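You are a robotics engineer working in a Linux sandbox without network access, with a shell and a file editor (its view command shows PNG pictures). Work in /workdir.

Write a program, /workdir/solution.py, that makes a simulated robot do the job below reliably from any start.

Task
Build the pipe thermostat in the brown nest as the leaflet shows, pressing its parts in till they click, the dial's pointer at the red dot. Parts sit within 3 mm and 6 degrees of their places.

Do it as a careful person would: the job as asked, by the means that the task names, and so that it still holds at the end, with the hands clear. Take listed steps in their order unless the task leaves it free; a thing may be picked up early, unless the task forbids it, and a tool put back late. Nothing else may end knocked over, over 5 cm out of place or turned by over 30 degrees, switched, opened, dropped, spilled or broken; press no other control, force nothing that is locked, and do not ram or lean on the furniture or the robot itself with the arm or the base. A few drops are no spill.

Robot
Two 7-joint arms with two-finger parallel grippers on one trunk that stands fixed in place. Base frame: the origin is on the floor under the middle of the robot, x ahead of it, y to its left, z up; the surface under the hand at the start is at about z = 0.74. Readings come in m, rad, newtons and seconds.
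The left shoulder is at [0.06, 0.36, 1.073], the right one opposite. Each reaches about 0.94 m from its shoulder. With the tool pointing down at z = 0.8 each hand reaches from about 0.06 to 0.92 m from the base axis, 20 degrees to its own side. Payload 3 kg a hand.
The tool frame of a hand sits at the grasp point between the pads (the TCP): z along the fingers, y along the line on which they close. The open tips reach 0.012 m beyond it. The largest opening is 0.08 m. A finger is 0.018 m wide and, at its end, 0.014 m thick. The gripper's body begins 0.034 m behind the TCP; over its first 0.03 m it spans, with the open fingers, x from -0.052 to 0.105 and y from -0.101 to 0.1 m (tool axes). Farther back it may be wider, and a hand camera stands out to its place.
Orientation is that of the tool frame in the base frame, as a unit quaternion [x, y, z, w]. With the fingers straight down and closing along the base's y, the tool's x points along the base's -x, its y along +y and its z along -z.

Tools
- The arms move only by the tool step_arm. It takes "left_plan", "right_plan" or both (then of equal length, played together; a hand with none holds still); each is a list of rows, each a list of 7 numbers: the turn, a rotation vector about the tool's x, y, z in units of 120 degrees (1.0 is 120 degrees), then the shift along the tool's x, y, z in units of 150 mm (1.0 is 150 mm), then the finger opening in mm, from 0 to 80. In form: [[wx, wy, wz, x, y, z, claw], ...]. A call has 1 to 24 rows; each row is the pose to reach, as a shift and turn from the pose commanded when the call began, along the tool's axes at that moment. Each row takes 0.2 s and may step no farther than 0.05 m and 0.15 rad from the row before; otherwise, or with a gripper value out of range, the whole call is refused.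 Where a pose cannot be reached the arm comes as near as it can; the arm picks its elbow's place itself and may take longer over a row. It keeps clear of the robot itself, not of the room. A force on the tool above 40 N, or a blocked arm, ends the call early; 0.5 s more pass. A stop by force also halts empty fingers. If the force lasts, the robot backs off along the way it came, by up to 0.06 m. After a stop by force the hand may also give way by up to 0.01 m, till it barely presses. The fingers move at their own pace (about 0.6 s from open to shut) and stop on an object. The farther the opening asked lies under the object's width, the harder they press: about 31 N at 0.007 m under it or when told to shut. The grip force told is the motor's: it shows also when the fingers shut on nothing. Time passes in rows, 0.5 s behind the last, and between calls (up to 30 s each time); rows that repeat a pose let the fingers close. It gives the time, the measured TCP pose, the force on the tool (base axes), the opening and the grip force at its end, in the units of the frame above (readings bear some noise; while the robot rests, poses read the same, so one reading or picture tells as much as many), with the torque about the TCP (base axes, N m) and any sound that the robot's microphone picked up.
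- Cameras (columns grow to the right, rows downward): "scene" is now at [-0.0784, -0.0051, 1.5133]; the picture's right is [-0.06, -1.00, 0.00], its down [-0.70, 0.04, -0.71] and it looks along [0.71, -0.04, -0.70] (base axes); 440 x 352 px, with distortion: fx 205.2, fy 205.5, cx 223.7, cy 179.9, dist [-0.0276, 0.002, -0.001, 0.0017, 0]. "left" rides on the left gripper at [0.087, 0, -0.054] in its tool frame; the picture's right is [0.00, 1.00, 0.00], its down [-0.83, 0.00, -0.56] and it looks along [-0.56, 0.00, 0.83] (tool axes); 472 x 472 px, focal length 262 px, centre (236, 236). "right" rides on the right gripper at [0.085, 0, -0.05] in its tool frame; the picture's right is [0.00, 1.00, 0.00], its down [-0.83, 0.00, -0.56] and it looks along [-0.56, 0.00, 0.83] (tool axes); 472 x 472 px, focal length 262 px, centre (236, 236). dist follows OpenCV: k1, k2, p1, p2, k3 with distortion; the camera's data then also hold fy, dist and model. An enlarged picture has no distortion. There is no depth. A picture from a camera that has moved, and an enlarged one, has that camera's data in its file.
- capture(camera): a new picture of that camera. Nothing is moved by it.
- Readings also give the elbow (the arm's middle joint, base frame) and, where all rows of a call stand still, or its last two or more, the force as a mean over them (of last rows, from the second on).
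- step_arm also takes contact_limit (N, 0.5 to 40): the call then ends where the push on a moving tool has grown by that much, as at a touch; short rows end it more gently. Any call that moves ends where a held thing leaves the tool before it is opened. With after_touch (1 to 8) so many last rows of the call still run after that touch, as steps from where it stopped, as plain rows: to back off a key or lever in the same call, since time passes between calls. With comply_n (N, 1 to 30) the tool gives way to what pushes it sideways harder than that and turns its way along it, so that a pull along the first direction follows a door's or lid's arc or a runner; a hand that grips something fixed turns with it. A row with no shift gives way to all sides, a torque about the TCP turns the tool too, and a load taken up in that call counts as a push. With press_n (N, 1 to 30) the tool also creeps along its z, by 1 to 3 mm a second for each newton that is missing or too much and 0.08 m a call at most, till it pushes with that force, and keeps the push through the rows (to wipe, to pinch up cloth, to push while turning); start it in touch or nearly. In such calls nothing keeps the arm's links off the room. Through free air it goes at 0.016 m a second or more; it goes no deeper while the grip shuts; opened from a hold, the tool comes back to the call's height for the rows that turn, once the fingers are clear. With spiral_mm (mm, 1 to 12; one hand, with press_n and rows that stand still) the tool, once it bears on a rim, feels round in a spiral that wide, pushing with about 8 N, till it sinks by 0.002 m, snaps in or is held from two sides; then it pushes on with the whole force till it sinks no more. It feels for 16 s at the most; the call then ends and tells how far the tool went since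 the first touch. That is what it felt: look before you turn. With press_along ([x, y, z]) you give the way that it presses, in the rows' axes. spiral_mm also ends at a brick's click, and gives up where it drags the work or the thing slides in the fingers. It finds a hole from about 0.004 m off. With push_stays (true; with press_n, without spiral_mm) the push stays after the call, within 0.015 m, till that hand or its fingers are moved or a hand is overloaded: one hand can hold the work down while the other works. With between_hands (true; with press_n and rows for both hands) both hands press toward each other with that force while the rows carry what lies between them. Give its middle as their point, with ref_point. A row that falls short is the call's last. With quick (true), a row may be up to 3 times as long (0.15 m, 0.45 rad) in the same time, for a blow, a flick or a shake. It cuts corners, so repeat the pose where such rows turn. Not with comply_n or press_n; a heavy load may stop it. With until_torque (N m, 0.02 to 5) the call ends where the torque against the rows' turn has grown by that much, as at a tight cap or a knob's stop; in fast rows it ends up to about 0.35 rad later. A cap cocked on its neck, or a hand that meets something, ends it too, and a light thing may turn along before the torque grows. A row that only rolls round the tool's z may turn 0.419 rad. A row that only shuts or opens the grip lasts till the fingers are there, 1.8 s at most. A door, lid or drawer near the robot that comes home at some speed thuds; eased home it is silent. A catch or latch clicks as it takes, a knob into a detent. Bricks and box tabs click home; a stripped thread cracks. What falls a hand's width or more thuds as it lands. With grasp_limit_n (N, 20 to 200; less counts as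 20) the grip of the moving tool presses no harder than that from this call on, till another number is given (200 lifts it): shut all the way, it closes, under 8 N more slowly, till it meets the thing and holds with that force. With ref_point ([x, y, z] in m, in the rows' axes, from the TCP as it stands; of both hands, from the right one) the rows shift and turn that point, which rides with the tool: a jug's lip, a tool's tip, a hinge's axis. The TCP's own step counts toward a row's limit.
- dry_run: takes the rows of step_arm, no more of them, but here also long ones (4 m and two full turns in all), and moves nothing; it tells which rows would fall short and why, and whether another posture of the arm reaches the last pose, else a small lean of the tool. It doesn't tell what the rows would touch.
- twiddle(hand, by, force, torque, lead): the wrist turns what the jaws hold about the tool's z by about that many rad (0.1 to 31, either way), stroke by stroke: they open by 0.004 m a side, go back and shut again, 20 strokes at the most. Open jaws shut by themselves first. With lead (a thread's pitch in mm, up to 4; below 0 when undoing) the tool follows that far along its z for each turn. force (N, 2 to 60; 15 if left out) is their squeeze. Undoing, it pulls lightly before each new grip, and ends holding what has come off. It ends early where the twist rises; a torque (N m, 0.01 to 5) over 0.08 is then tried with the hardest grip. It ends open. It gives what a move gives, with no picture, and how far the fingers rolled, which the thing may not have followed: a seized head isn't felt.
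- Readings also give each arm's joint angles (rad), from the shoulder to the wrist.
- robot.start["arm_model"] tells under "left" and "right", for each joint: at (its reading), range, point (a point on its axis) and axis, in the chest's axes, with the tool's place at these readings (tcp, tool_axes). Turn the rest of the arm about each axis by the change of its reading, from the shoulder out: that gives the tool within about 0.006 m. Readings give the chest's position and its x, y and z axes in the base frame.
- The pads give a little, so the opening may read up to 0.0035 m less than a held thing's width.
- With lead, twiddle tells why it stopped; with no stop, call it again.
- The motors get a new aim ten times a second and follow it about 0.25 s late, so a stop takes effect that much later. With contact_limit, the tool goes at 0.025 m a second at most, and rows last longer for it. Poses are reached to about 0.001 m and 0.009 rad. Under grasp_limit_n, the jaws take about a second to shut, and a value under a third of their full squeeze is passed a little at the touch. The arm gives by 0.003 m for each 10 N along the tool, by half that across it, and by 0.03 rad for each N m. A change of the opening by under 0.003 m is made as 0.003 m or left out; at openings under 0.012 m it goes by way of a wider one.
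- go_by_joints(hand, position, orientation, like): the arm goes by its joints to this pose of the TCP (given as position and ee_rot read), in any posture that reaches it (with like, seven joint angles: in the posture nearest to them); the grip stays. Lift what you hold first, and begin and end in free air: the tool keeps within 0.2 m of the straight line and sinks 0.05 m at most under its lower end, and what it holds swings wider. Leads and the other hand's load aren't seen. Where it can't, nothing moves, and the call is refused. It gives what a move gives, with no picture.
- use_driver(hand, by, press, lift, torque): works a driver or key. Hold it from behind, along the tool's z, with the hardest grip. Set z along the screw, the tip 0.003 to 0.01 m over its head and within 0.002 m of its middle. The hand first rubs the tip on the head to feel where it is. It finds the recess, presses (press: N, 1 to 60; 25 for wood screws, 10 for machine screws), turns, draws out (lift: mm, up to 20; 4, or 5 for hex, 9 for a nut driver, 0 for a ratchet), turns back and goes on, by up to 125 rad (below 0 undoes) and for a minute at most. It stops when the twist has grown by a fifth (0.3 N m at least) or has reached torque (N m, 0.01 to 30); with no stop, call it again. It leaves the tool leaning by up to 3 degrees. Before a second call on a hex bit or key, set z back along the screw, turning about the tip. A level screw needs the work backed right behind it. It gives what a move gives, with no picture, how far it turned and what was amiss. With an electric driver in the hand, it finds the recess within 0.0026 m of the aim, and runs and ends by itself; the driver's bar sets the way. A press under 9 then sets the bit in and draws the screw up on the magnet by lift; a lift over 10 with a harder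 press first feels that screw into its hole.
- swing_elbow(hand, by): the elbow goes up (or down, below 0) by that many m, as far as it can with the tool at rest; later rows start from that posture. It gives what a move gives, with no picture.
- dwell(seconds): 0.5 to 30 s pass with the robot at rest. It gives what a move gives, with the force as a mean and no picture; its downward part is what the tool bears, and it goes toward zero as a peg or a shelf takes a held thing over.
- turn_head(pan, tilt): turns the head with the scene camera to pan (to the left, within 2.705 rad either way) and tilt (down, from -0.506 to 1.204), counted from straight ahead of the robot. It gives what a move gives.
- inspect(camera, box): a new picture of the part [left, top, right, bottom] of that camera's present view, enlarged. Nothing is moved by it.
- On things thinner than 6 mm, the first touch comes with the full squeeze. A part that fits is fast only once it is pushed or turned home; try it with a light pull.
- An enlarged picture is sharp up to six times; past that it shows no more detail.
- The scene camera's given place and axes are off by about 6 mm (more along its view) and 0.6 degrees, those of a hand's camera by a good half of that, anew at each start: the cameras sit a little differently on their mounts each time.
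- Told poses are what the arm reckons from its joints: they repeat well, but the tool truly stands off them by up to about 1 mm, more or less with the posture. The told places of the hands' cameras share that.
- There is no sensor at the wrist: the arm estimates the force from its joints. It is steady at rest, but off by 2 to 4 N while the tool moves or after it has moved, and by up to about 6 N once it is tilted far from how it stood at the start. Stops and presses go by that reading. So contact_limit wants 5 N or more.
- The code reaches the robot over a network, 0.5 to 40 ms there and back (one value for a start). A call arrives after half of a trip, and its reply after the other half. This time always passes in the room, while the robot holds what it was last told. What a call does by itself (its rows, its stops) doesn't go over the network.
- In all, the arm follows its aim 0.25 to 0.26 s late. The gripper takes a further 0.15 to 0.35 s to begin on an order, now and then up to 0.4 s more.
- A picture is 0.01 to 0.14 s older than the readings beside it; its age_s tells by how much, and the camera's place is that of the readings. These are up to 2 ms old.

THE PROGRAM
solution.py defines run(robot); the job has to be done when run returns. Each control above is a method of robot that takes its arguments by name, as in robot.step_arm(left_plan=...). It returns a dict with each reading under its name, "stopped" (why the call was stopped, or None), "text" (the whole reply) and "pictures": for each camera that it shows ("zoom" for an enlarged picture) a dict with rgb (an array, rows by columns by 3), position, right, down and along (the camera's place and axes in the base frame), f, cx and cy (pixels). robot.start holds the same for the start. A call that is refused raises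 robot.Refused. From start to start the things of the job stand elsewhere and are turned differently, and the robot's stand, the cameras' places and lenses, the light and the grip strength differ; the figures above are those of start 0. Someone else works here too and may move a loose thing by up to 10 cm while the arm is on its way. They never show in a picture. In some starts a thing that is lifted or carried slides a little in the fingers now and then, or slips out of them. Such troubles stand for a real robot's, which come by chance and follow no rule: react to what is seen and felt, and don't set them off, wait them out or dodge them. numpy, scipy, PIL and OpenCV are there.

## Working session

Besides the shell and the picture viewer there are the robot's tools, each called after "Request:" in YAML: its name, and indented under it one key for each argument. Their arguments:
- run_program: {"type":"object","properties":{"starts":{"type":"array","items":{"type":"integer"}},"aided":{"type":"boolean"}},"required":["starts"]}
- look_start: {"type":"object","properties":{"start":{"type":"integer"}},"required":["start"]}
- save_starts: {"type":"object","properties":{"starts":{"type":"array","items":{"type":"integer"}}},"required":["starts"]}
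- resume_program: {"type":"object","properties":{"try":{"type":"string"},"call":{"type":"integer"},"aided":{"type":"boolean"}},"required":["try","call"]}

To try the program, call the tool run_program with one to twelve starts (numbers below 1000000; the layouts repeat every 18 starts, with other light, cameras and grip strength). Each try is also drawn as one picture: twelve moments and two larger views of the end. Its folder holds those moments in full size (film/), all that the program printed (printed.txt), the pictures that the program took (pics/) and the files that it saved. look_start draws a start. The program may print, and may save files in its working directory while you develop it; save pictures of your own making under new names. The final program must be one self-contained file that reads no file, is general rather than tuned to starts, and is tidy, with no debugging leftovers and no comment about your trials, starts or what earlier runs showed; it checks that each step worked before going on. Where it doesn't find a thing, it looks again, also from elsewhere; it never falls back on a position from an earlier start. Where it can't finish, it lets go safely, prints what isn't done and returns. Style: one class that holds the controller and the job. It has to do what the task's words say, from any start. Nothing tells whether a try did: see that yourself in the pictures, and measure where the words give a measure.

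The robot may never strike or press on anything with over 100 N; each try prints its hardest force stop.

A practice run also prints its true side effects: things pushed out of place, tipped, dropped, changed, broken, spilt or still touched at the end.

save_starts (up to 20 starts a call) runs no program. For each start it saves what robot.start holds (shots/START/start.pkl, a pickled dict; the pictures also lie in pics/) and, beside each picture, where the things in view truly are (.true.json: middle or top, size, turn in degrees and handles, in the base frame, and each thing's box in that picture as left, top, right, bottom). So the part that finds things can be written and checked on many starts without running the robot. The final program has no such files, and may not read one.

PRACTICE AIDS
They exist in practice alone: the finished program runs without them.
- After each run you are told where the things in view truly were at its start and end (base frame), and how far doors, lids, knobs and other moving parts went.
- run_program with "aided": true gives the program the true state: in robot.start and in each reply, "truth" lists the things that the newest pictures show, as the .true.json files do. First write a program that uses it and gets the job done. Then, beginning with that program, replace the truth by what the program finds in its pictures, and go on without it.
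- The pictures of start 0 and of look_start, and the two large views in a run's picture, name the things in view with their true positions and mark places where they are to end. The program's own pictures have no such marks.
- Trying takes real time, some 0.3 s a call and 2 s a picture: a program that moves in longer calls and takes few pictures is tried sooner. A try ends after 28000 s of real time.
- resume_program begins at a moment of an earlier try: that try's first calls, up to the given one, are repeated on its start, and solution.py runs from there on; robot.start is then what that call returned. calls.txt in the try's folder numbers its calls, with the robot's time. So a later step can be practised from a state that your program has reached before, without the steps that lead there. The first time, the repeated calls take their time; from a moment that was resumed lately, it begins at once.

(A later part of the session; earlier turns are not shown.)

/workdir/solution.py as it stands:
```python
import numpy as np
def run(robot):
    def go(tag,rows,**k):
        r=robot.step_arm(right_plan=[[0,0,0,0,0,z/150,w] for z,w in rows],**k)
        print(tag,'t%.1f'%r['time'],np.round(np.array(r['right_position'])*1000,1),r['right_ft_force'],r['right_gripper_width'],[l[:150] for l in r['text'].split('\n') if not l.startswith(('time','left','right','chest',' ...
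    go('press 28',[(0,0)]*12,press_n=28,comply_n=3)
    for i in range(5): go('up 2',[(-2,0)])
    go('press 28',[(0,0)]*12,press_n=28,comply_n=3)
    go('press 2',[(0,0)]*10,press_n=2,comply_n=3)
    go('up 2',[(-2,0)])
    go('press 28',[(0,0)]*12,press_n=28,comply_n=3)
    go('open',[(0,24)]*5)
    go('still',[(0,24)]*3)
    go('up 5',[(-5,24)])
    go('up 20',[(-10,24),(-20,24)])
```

```bash
cd /workdir && cat src/e_world.py src/f_survey.py
```

```text
    # ------------------------------------------------------------------------ keeping clear

    def things(self, without=None):
        """Shapes and poses of all that is known to stand on the bench."""
        return [(known.form, known.place) for known in (self.nest, self.leaflet, *self.parts)
                if known.place is not None and known is not without]

    def fingers(self, hand):
        return finger_shape(self.width(hand)), self.tool(hand)

    def chart(self, without=None):
        """Draws the map of heights, and widens it by the room that each part of the robot needs."""
        heights = np.full(MAP_SIZE, TABLE_Z, np.float32)
        solids = [moved(place, body.corners) for form, place in self.things(without) for body in form.bodies]
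        for corners in sorted(solids, key=lambda solid: solid[:, 2].max()):
            outline = cv2.convexHull(np.stack(cells(corners)[::-1], -1))
            cv2.fillConvexPoly(heights, outline, float(corners[:, 2].max()))
        heights[(self.ground == CLUTTER) & (heights < TABLE_Z + 0.03)] = TABLE_Z + 0.03
        self.wall = 0.54 if self.nest.place is None else self.nest.place[1, 3] + WALL_FROM_NEST
        heights[:, cells(Y * self.wall)[1]:] = 2.0
        self.heights = Record(plain=heights, fine=widened(heights, 1) + 0.8 * MM, coarse=widened(heights, 5) + 2.5 * MM,
                              transit=widened(heights, 14) + 12 * MM,
                              arm=cv2.dilate(heights, np.ones((111, 111), np.uint8)) + 0.06)

    @staticmethod
    def above(heights, tools, points):
        """For each tool pose, whether all of its points are over these heights."""
        free = np.zeros(len(tools), bool)
        for k in range(0, len(tools), 2000):
            at = carried(tools[k:k + 2000].astype(np.float32), points.astype(np.float32))
            free[k:k + 2000] = (at[..., 2] > heights[cells(at)]).all(1)
        return free

    def hand_clear(self, tools, points):
        free = self.above(self.heights.coarse, tools, points.coarse)
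        free[free] = self.above(self.heights.fine, tools[free], points.fine)
        return free

    def arm_clear(self, hand, joints):
        tools, points, _ = self.forward(hand, joints)
        elbow, wrist, flange = points[:, 3], points[:, 4], points[:, 6]
        links = np.stack([elbow, (elbow + wrist) / 2, wrist, flange, flange - 0.11 * tools[:, :3, 2]], 1)
        return (links[..., 2] > self.heights.arm[cells(links)]).all(1) & (links[:, :3, 1].max(1) < self.wall - 0.125)

    def travel(self, hand, target):
        """Takes the tool to a pose through free air, by the lowest way that is clear; tells whether it got there."""
        start, joints_now = self.aim[hand], np.array(self.state[hand + "_joint angles"])
        points = hand_points(self.width(hand) - 2 * GAP)
        if self.load is not None and self.load.hand == hand:
            points.fine = np.vstack([points.fine, moved(self.load.pose, self.load.part.form.points[::4])])
        for rise, back in ((0, 0), (0.03, 0), (0.03, 0.04), (0.06, 0.08), (0.1, 0.14), (0.16, 0.22)):
            stops = [pose([*(back * unit(self.shoulder[hand] - end[:2, 3])), rise]) @ end for end in (start, target)]
            stops = np.array((stops if rise else []) + [target])
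            joints, reachable = self.postures(hand, stops)
            legs = list(zip([joints_now, *joints], joints))
            path = np.vstack([np.linspace(a, b, 3 + int(np.abs(b - a).max() / 0.025)) for a, b in legs])
            tools = self.forward(hand, path)[0]
            at_end = np.min([np.abs(tools - end)[:, :3].max((1, 2)) for end in (start, target)], axis=0) < 0.04
            roomy = self.above(self.heights.transit, tools, np.vstack([points.fine, points.coarse]))
            if reachable[-1] and ((roomy | at_end & self.hand_clear(tools, points)) & self.arm_clear(hand, path)).all():
                return all(self.swing(hand, stop, posture) for stop, posture in zip(stops, joints))
        return False

    def use(self, hand):
        """Parks the other hand out of the way."""
        other = HANDS[1 - HANDS.index(hand)]
        parked = pose([0.4, self.shoulder[other][1], 1.0]) @ upright()
        if not np.allclose(self.aim[other], parked, atol=0.02):
            self.travel(other, parked)
    # ----------------------------------------------------------------------- finding things

    def capture(self, hand):
        return self.as_view(hand, self.robot.capture(camera=hand)["pictures"][hand])

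    def calibrate(self, hand):
        """Finds how the camera truly sits from how it sees the open pads; tells whether they showed clearly."""
        self.set_fingers(hand, 0.08)
        form, tool = self.fingers(hand)
        view = self.capture(hand)
        guesses = [self.search(form, [pose(view.pose[:3, 2] * (depth + k) * MM) @ tool for k in (-2, 0, 2)], view, 0.014)[0]
                   for depth in range(-18, 19, 6)]
        views = [self.photograph(hand, moved(tool, [0, side * 0.045, 0.003]), 0.03) for side in SIDES]
        found = max((self.fit(form, guess, views, tool[:3, :3], [0.006] * 3 + [0.008] * 3, prior=tool,
                              reaches=(2.5, 2.5, 1.5, 1.5, 1, 1, 0.6, 0.4, 0.3)) for guess in guesses),
                    key=lambda item: item.support)
        if found.support > 0.7:
            self.mount[hand] = inverse(view.told) @ tool @ inverse(found.place) @ view.pose
        return found.support > 0.7

    def recognise(self, sought, view, where, radius, others, enough=1.0):
        """The best fit of a thing that lies on the bench within radius of a point."""
        best = Record(place=None, support=0.0)
        for turn in sought.rests:
            if best.support > enough:
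                break
            yaws = np.arange(0, 360 / len(sought.alike) if abs(turn[2, 2]) > 0.9 else 360, 10) * DEG
            places = [resting(sought.form, turn, where, yaw) for yaw in yaws]
            for place in self.search(sought.form, places, view, radius, others, keep=3):
                found = self.fit(sought.form, place, [view], np.eye(3), LYING, others)
                if found.seen > 20 and found.support > best.support:
                    best = found
        return best

    def find_leaflet(self, view, others):
        form, turn = self.leaflet.form, self.leaflet.rests[0]
        spread = (0.05, 0.05, 0.002, 0.002, 0.002, 0.1)
        places = [resting(form, turn, (1.0, 0.05), yaw * DEG) for yaw in range(-36, 37, 2)]
        fits = [self.fit(form, place @ pose(Y * aside), [view], np.eye(3), spread, others, (16, 12, 8, 5, 3))
                for place in self.search(form, places, view, 0.16, others, keep=2) for aside in np.arange(-3, 4) * 0.02]
        found = max(fits, key=lambda item: item.support ** 2 * item.seen, default=None)
        if found and found.support > 0.5:
            self.leaflet.place = found.place

    def front_edge(self, view):
        """How far ahead the bench begins: where the dark floor gives way to it."""
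        xs = np.arange(0.48, 0.64, 0.002)
        grid = np.stack(np.meshgrid(xs, view.pose[1, 3] + np.linspace(-0.12, 0.12, 49), TABLE_Z), -1)[:, :, 0]
        rgb = cv2.remap(view.rgb, project(view, grid).astype(np.float32), None, cv2.INTER_LINEAR,
                        borderMode=cv2.BORDER_REPLICATE)
        light = np.median(tones(rgb)[..., 0], axis=0)
        return xs[np.argmax(light[2:] - light[:-2]) + 1]

    def label_side(self, view, place):
        """The nest's pose, turned so that its label is on its own -y side."""
        strip = np.array([(x, -42, 10) for x in range(-30, 31)]) * MM
        ways = [place, place @ pose(turn=Z * np.pi)]
        strips = [cv2.remap(view.rgb, project(view, moved(way, strip))[None].astype(np.float32), None, cv2.INTER_LINEAR)
                  for way in ways]
        return ways[int(np.argmax([pixels[..., 2].mean() for pixels in strips]))]

    def name_blob(self, hand, view, blob, shade, hidden):
        """Looks closely at a patch that is not the bench; tells whether it showed a thing that was missing."""
        pixels = np.argwhere(blob)[:, ::-1]
        ground = on_level(view, pixels, TABLE_Z + 0.01)
        where = (ground.min(0) + ground.max(0)) / 2
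        radius = np.linalg.norm(ground - where, axis=1).max()
        cell = (moved(inverse(view.pose), where)[2] / view.f) ** 2
        likely = []
        for sought in (self.nest, *self.parts):
            size = np.sort(sought.form.high - sought.form.low)
            own = shades(TONES[sought.form.body_colours[0]] - TONES[0])
            if (sought.place is None or sought.support < 0.8) and (shade[blob] == own).sum() * cell > 0.3 * size[0] * size[1] \
                    and 0.55 * sought.form.radius < radius < sought.form.radius + 0.06:
                likely.append(sought)
        if not likely or where[0] > FARTHEST:
            return False
        close = self.photograph(hand, where, radius + 0.015)
        others = [self.fingers(hand), *self.things()]
        fits = []
        for sought in sorted(likely, key=lambda item: abs(item.form.radius - radius)):
            leeway = max(radius - 0.7 * sought.form.radius, 0) + 0.008
            fits.append((sought, self.recognise(sought, close, where, leeway, others, enough=0.75)))
            if fits[-1][1].support > 0.75:
                break
        sought, found = max(fits, key=lambda pair: pair[1].support)
        if found.support < (0.55 if sought.place is None else sought.support + 0.05):
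            return False
        covered = silhouette([(sought.form, found.place)], view)
        if hidden[covered].mean() > 0.06 or (shade[covered] > 0).mean() < 0.45:
            return False
        sought.place = self.label_side(close, found.place) if sought is self.nest else found.place
        sought.support = found.support
        return True

    def scan(self, hand):
        """Takes a wide picture; names what it shows, and notes which cells of the bench are bare."""
        view = self.capture(hand)
        fingers = self.fingers(hand)
        size = self.lens[hand].size
        hidden = silhouette([fingers], view, 5) | ~np.pad(np.ones((size - 30, size - 8), bool), ((4, 26), (4, 4)))
        ground = on_level(view, np.moveaxis(np.mgrid[:size, :size][::-1], 0, -1), TABLE_Z)
        tone = tones(cv2.GaussianBlur(view.rgb, (0, 0), 0.6))
        tone -= np.median(tone[~hidden & (np.abs(ground[..., 0] - 0.72) < 0.12) & (np.abs(ground[..., 1]) < 0.5)], axis=0)
        shade = shades(tone)
        bare = (shade == 0) & ~hidden
        if self.front is None:
            self.front = self.front_edge(view)
        bench = (ground[..., 0] > self.front + 0.005) & (ground[..., 0] < 1.05) & (np.abs(ground[..., 1]) < 0.75)
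        if self.leaflet.place is None:
            self.find_leaflet(view, [fingers])
        for part in self.parts:
            if part.place is not None and not part.home:
                covered = silhouette([(part.form, part.place)], view)
                if (covered & bare).sum() > 0.7 * covered.sum():
                    part.place = None
        tried = hidden | ~bench
        while True:
            strange = ~bare & ~tried & ~silhouette(self.things(), view, 2)
            strange = cv2.morphologyEx(strange.astype(np.uint8), cv2.MORPH_OPEN, np.ones((3, 3)))
            count, labels, stats, _ = cv2.connectedComponentsWithStats(strange)
            if count < 2 or stats[1:, 4].max() < 25:
                break
            blob = labels == 1 + stats[1:, 4].argmax()
            if not self.name_blob(hand, view, blob, shade, hidden):
                tried |= blob
        known = silhouette(self.things(), view, 3)
        odd = cv2.morphologyEx((~bare & ~known).astype(np.uint8), cv2.MORPH_OPEN, np.ones((2, 2))) > 0
        verdict = np.select([hidden | ~bench, known, odd], [UNSEEN, BEHIND, CLUTTER], BARE).astype(np.uint8)
        pixels = project(view, np.insert(map_grid(), 2, TABLE_Z, axis=-1)).astype(np.float32)
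        verdict = cv2.remap(verdict, pixels, None, cv2.INTER_NEAREST)
        fresh = (verdict != UNSEEN) & ((verdict != BEHIND) | (self.ground != BARE))
        self.ground[fresh] = verdict[fresh]
        self.chart()

    def survey(self, wanted, near=None):
        """Looks over the whole bench, or near a point; from other places too while a wanted thing is missing."""
        outlooks = OUTLOOKS if near is None else sorted(OUTLOOKS, key=lambda outlook: (
            outlook not in OUTLOOKS[:3], abs(outlook[2] - near[1])))
        for k, (hand, x, y, z, yaw) in enumerate(outlooks):
            if k >= (3 if near is None else 1) and all(sought.place is not None for sought in wanted):
                break
            self.use(hand)
            self.set_fingers(hand, 0.014)
            if self.travel(hand, pose([x, y, z]) @ upright(yaw * DEG, 5 * DEG)):
                self.scan(hand)
        return all(sought.place is not None for sought in wanted)
```

```bash
cd /workdir && cat src/g_plan.py src/h_job.py; cat dev/build.py dev/exp4.py dev/proxy.py
```

```text
    # ----------------------------------------------------------------------------- planning

    def seat(self, part):
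        base = self.parts[0]
        return (base.place @ inverse(base.seat) if base.home else self.nest.place) @ part.seat

    def efforts(self, tools, points, care):
        """For each hand, what it costs to work at each tool pose; infinite where it can't."""
        costs = np.full((len(HANDS), len(tools)), np.inf)
        tilt = np.arctan2(tools[:, 2, 0], -tools[:, 2, 2])
        chosen = np.flatnonzero((np.abs(tools[:, 2, 1]) < 0.1) & (tilt > -40 * DEG) & (tilt < 62 * DEG))
        chosen = chosen[self.hand_clear(tools[chosen], points)]
        if not len(chosen):
            return costs
        cramped = ~self.above(self.heights.coarse, tools[chosen], np.vstack([points.fine, points.coarse - Z * -0.002]))
        rounded = np.round(tools[chosen] / [0.02, 0.02, 0.02, 0.012])
        _, first, back = np.unique(rounded, axis=0, return_index=True, return_inverse=True)
        for k, hand in enumerate(HANDS):
            joints, reachable = self.postures(hand, tools[chosen[first]])
            strain = 2 * np.maximum(1 - joints[:, 3], 0) ** 2 + np.maximum(0.5 - joints[:, 5], 0)
            strain[~(reachable & self.arm_clear(hand, joints))] = np.inf
            costs[k, chosen] = strain[back] + care[chosen] * tilt[chosen] ** 2 + 0.1 * cramped
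        return costs

    def free_spots(self, part):
        """Bare places on the bench with room round them."""
        empty = (self.heights.plain < TABLE_Z + MM).astype(np.uint8)
        room = cv2.distanceTransform(empty, cv2.DIST_L2, 5) * MM
        bare = cv2.distanceTransform(empty & (self.ground == BARE), cv2.DIST_L2, 5) * MM
        grid = map_grid()
        merit = np.where(bare > part.form.radius + 0.025, np.minimum(room, 0.12), -np.inf)
        best = [(merit - 0.4 * np.linalg.norm(grid - (self.front + 0.08, y), axis=-1)).argmax() for y in (-0.2, 0, 0.2)]
        return [grid.reshape(-1, 2)[k] for k in set(best) if np.isfinite(merit.flat[k])]

    def grip_costs(self, part, places, cares):
        """Costs by place, hand and grip; a part's symmetry is used where that is cheaper."""
        costs = []
        for group in part.grips:
            tools = np.array(places)[:, None, None] @ part.alike[:, None] @ group.poses
            care = np.broadcast_to(np.reshape(cares, (-1, 1, 1)), tools.shape[:3])
            costs.append(self.efforts(tools.reshape(-1, 4, 4), group.points, care.ravel()).reshape(-1, *care.shape)
                         + group.costs / 2)
        return np.concatenate(costs, -1).transpose(1, 2, 0, 3)

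    def plan(self, part):
        """The hand and grip that begin the cheapest way to the seat, which may lead over the bench."""
        self.chart(without=part)
        places = [self.seat(part)]
        source, costs = self.grip_costs(part, [part.place, *places], [0.3, 3.0])
        costs = costs.min(0)[None]
        if (source.min(0) + costs[0]).min() > 1:
            places += [resting(part.form, turn, spot, yaw * DEG) for spot in self.free_spots(part) for turn in part.rests
                       for yaw in range(0, 360 // len(part.alike) if abs(turn[2, 2]) > 0.9 else 360, 30)]
            costs = np.vstack([costs, self.grip_costs(part, places[1:], [0.3] * len(places[1:])).min(1)])
        remaining = np.r_[0, np.full(len(places) - 1, np.inf)]
        for _ in range(3):
            onward = (costs + remaining[:, None, None]).min(0)
            remaining[1:] = 1 + (costs[1:] + onward).min((1, 2))
        total = source + (costs + remaining[:, None, None]).min(0)
        if not np.isfinite(total.min()):
            return None
        alike, hand, index = np.unravel_index(total.argmin(), total.shape)
        group, grip = [(group, grip) for group in part.grips for grip in group.poses][index]
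        ends = np.argsort(costs[:, hand, index] + remaining)
        return Record(hand=HANDS[hand], width=group.width, points=group.points, grip=part.alike[alike] @ grip,
                      cost=total.min(), ends=[Record(place=places[k], seat=k == 0, remaining=remaining[k]) for k in ends
                                              if np.isfinite(costs[k, hand, index] + remaining[k])])
    # ----------------------------------------------------------------------------- handling

    def look_again(self, hand, part):
        """Refits a part on the bench from close by; tells whether it lies about as it was thought to."""
        where = moved(part.place, part.form.middle)
        view = self.photograph(hand, where, part.form.radius + 0.015)
        others = [self.fingers(hand), *self.things(without=part)]
        same = self.fit(part.form, part.place, [view], np.eye(3), LYING, others, (4, 2.5, 1.5, 0.8, 0.5, 0.5))
        found = same
        if same.support < 0.9:
            found = max(same, self.recognise(part, view, where, 0.015, others),
                        key=lambda item: item.support + 0.05 * (item is same))
        part.place, part.support = found.place if found.support > 0.55 else None, found.support
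        return found is same and part.place is not None

    def pick(self, part, move):
        """Takes a part off the bench; tells whether the hand holds it."""
        hand = move.hand
        self.use(hand)
        self.set_fingers(hand, move.width + 2 * GAP)
        self.chart()
        if not self.travel(hand, raised(part.place @ move.grip, HOVER)) or not self.look_again(hand, part):
            return False
        target = part.place @ move.grip
        self.settle(hand, raised(target, 0.03))
        if self.slide(hand, raised(self.aim[hand], -0.03), 0.004, contact_limit=8):
            self.set_fingers(hand, 0)
            if abs(self.width(hand) - move.width) < 3 * MM:
                self.load = Record(hand=hand, part=part, pose=inverse(move.grip), move=move)
                part.place = None
                self.slide(hand, raised(target, HOVER), 0.01)
                return self.refit_load()
            self.set_fingers(hand, move.width + 2 * GAP)
        self.slide(hand, raised(target, HOVER), 0.01)
        return False

    def refit_load(self):
        """Finds how the held part sits between the pads; tells whether it is still there."""
        load = self.load
        form, tool = load.part.form, self.tool(load.hand)
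        view = self.photograph(load.hand, moved(tool @ load.pose, form.middle), form.radius + 0.008)
        others = [self.fingers(load.hand), *self.things()]
        found = self.fit(form, tool @ load.pose, [view], tool[:3, :3], HELD, others)
        load.pose = inverse(tool) @ found.place
        return found.support > 0.4

    def destination(self):
        """Where the held part goes next, given how it sits in the hand."""
        load, part = self.load, self.load.part
        self.chart()
        ends = [Record(place=end.place @ turn, seat=end.seat, remaining=end.remaining)
                for end in load.move.ends for turn in part.alike]
        places = np.array([end.place for end in ends])
        care = np.array([3.0 if end.seat else 0.3 for end in ends])
        costs = self.efforts(places @ load.move.grip, load.move.points, care)[HANDS.index(load.hand)]
        return ends[np.argmin(costs + [end.remaining for end in ends])]

    def let_go(self):
        load, self.load = self.load, None
        load.part.place = self.tool(load.hand) @ load.pose
        self.set_fingers(load.hand, load.move.width + 2 * GAP)
        self.slide(load.hand, raised(self.aim[load.hand], HOVER), 0.008)

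    def put_down(self, place):
        load = self.load
        self.travel(load.hand, raised(place @ inverse(load.pose), HOVER))
        self.refit_load()
        target = place @ inverse(load.pose)
        self.settle(load.hand, raised(target, 0.012))
        self.slide(load.hand, raised(self.aim[load.hand], -0.0125), 0.0015, contact_limit=6)
        self.let_go()
        load.part.place = place

    def refit_fixed(self, hand, anchor):
        """Refits the nest or a seated part, and moves all that is built along with it."""
        view = self.photograph(hand, moved(anchor.place, anchor.form.middle), anchor.form.radius + 0.005)
        others = [self.fingers(hand), *self.things(without=anchor)]
        if self.load is not None:
            others.append((self.load.part.form, self.tool(hand) @ self.load.pose))
        found = self.fit(anchor.form, anchor.place, [view], np.eye(3), FIXED, others, (4, 2.5, 1.5, 0.8, 0.5, 0.4))
        change = found.place @ inverse(anchor.place)
        for built in (self.nest, *[part for part in self.parts if part.home]):
            built.place = change @ built.place
        return found.support > 0.4

    def insert(self, place):
        load, hand, part = self.load, self.load.hand, self.load.part
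        turn = inverse(self.seat(part)) @ place
        anchor = self.parts[0] if self.parts[0].home else self.nest
        if self.parts[5].home:
            anchor = self.parts[5]
        self.travel(hand, raised(place @ inverse(load.pose), HOVER))
        for height in (LOW, LOW):
            self.refit_load()
            self.refit_fixed(hand, anchor)
            target = self.seat(part) @ turn @ inverse(load.pose)
            self.slide(hand, raised(target, height), 0.005, contact_limit=8)
            self.settle(hand, raised(target, height))
        self.slide(hand, raised(self.aim[hand], -LOW - 0.003), 0.001, contact_limit=6)
        self.press(hand)
        self.let_go()
        part.home = True

    def press(self, hand):
        along = (-self.aim[hand][2, :3]).tolist()
        for force in (6, 12, 20, 28):
            self.play(hand, [self.aim[hand]] * 6, press_n=force, press_along=along)

    # ------------------------------------------------------------------------------ the job

    def install(self, part):
        for _ in range(8):
            if part.place is None:
                self.survey([part])
            move = self.plan(part)
            if self.pick(part, move):
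                end = self.destination()
                if end.seat:
                    return self.insert(end.place)
                self.put_down(end.place)

    def build(self):
        for hand in HANDS:
            self.calibrate(hand)
        self.survey([self.nest, self.leaflet, *self.parts])
        for part in self.parts:
            self.install(part)
import sys,os
W='/workdir/'
names=sorted(f for f in os.listdir(W+'src') if f.endswith('.py'))
out=''
for n in names:
    out+=('\n\n' if n=='b_init.py' else '\n' if n>'b_init.py' else '')+open(W+'src/'+n).read()
for e in sys.argv[1:]:
    if e=='final': out+='\n\ndef run(robot):\n    ThermostatBuilder(robot).build()\n'
    else: out+=open(W+'dev/'+e+'.py').read()
compile(out,'s','exec'); open(W+'solution.py','w').write(out); print(len(out.split('\n')),'lines')
import traceback, copy
def six(t): return np.round(twist(t)*[1000,1000,1000,57.3,57.3,57.3],2).tolist()
class Dev(ThermostatBuilder):
    k=0; tag=''
    def nm(s,form):
        return next((p.name for p in (s.nest,s.leaflet,*s.parts) if p.form is form),'fingers')
    def fit(s,form,place,views,axes,spread,others=(),reaches=(2.5, 1.5, 0.8, 0.5, 0.5),prior=None):
        r=ThermostatBuilder.fit(s,form,place,views,axes,spread,others,reaches,prior)
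        if s.tag:
            f=pose(moved(place,form.middle),axes); name=f'fit{s.robot.n:03d}_{s.k}'; s.k+=1
            s.robot.note(name,s.tag,s.nm(form),'s%.2f n%d'%(r.support,r.seen),six(inverse(f)@r.place@inverse(place)@f))
            pickle.dump(dict(tag=s.tag,name=s.nm(form),place=place,view=views[0],axes=axes,spread=spread,others=[(s.nm(o),p) for o,p in others],widths={h:s.width(h) for h in HANDS},tools={h:s.tool(h) for h in HANDS},found=r),open(name+'.pkl','wb'))
        return r
    def recognise(s,sought,view,where,radius,others,enough=1.0):
        tag,s.tag=s.tag,''
        r=ThermostatBuilder.recognise(s,sought,view,where,radius,others,enough); s.tag=tag
        s.robot.note('rec',sought.name,np.round(where,3),round(radius,3),'%.2f'%r.support); return r
    def plan(s,part,*a,**k):
        m=ThermostatBuilder.plan(s,part,*a,**k)
        if m is None: s.robot.note('plan',part.name,'NONE'); return m
        t=part.place@m.grip
        s.robot.note('plan',part.name,m.hand,'w%.0f tilt %.0f yaw %.0f cost %.2f'%(m.width*1000,np.degrees(np.arctan2(t[2,0],-t[2,2])),np.degrees(np.arctan2(-t[0,1],t[1,1])),m.cost),'seat' if m.ends[0].seat else 'bench'); return m
    def travel(s,hand,target,*a,**k):
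        r=ThermostatBuilder.travel(s,hand,target,*a,**k)
        if not r: s.robot.note('TRAVEL FAILED',hand,six(target))
        return r
    def let_go(s,*a,**k):
        p=s.load.part; ThermostatBuilder.let_go(s,*a,**k)
        if p.place is not None: s.robot.note('let go',p.name,'in nest frame',six(inverse(s.nest.place)@p.place))
def tagged(name):
    def f(s,*a,**k):
        tag,s.tag=s.tag,name
        try: return getattr(ThermostatBuilder,name)(s,*a,**k)
        finally: s.tag=tag
    setattr(Dev,name,f)
for n in ('look_again','refit_load','refit_fixed','seated'): tagged(n)
def run(robot):
    robot=Proxy(robot); robot.note=lambda *a: print('##',*a,file=robot.f,flush=True); s=Dev(robot); t=time.time()
    try: s.build()
    except Exception: print(traceback.format_exc()[-900:])
    print('home',[int(p.home) for p in s.parts],'%.0fs'%(time.time()-t))


# ---- development only
import pickle, time, sys
from PIL import Image
class Proxy:
    def __init__(s, robot):
        s._r=robot; s.start=robot.start; s.Refused=robot.Refused; s.n=0; s.f=open('log.txt','w'); s.truth={}
        s._t(robot.start)
    def _t(s,r):
        for t in r.get('truth') or []: s.truth[t['name']]=t
    def note(s,*a):
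        print(*a); print('##',*a,file=s.f,flush=True)
    def __getattr__(s,name):
        def call(**kw):
            s.n+=1
            short={k:(('%d rows last %s'%(len(v),np.round(np.array(v[-1])*[120,120,120,150,150,150,1],1).tolist())) if k.endswith('plan') else np.round(v,3).tolist() if isinstance(v,list) else v) for k,v in kw.items()}
            try: r=getattr(s._r,name)(**kw)
            except s.Refused as e:
                print(s.n,name,short,'REFUSED',e,file=s.f,flush=True); s.n-=1; raise
            s._t(r)
            h=kw.get('hand') or ('left' if 'left_plan' in kw else 'right' if 'right_plan' in kw else None)
            extra=[l for l in r['text'].split('\n') if not l.startswith(('time','left_','right_','chest','head pan','left joints','right joints','stops so','truth'))]
            print(s.n,name,short,'' if h is None or 'time' not in r else '-> t%.1f %s F%s w%.1f g%.0f'%(r['time'],np.round(np.array(r[h+'_position'])*1000,1).tolist(),r[h+'_ft_force'],r[h+'_gripper_width']*1000,r[h+'_finger_force']),'' if name=='inspect' else ' | '.join(extra),file=s.f,flush=True)
            return r
        return call
def keep(view,name):
    pickle.dump(view,open(name+'.pkl','wb')); Image.fromarray(view.rgb).save(name+'.png')
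```

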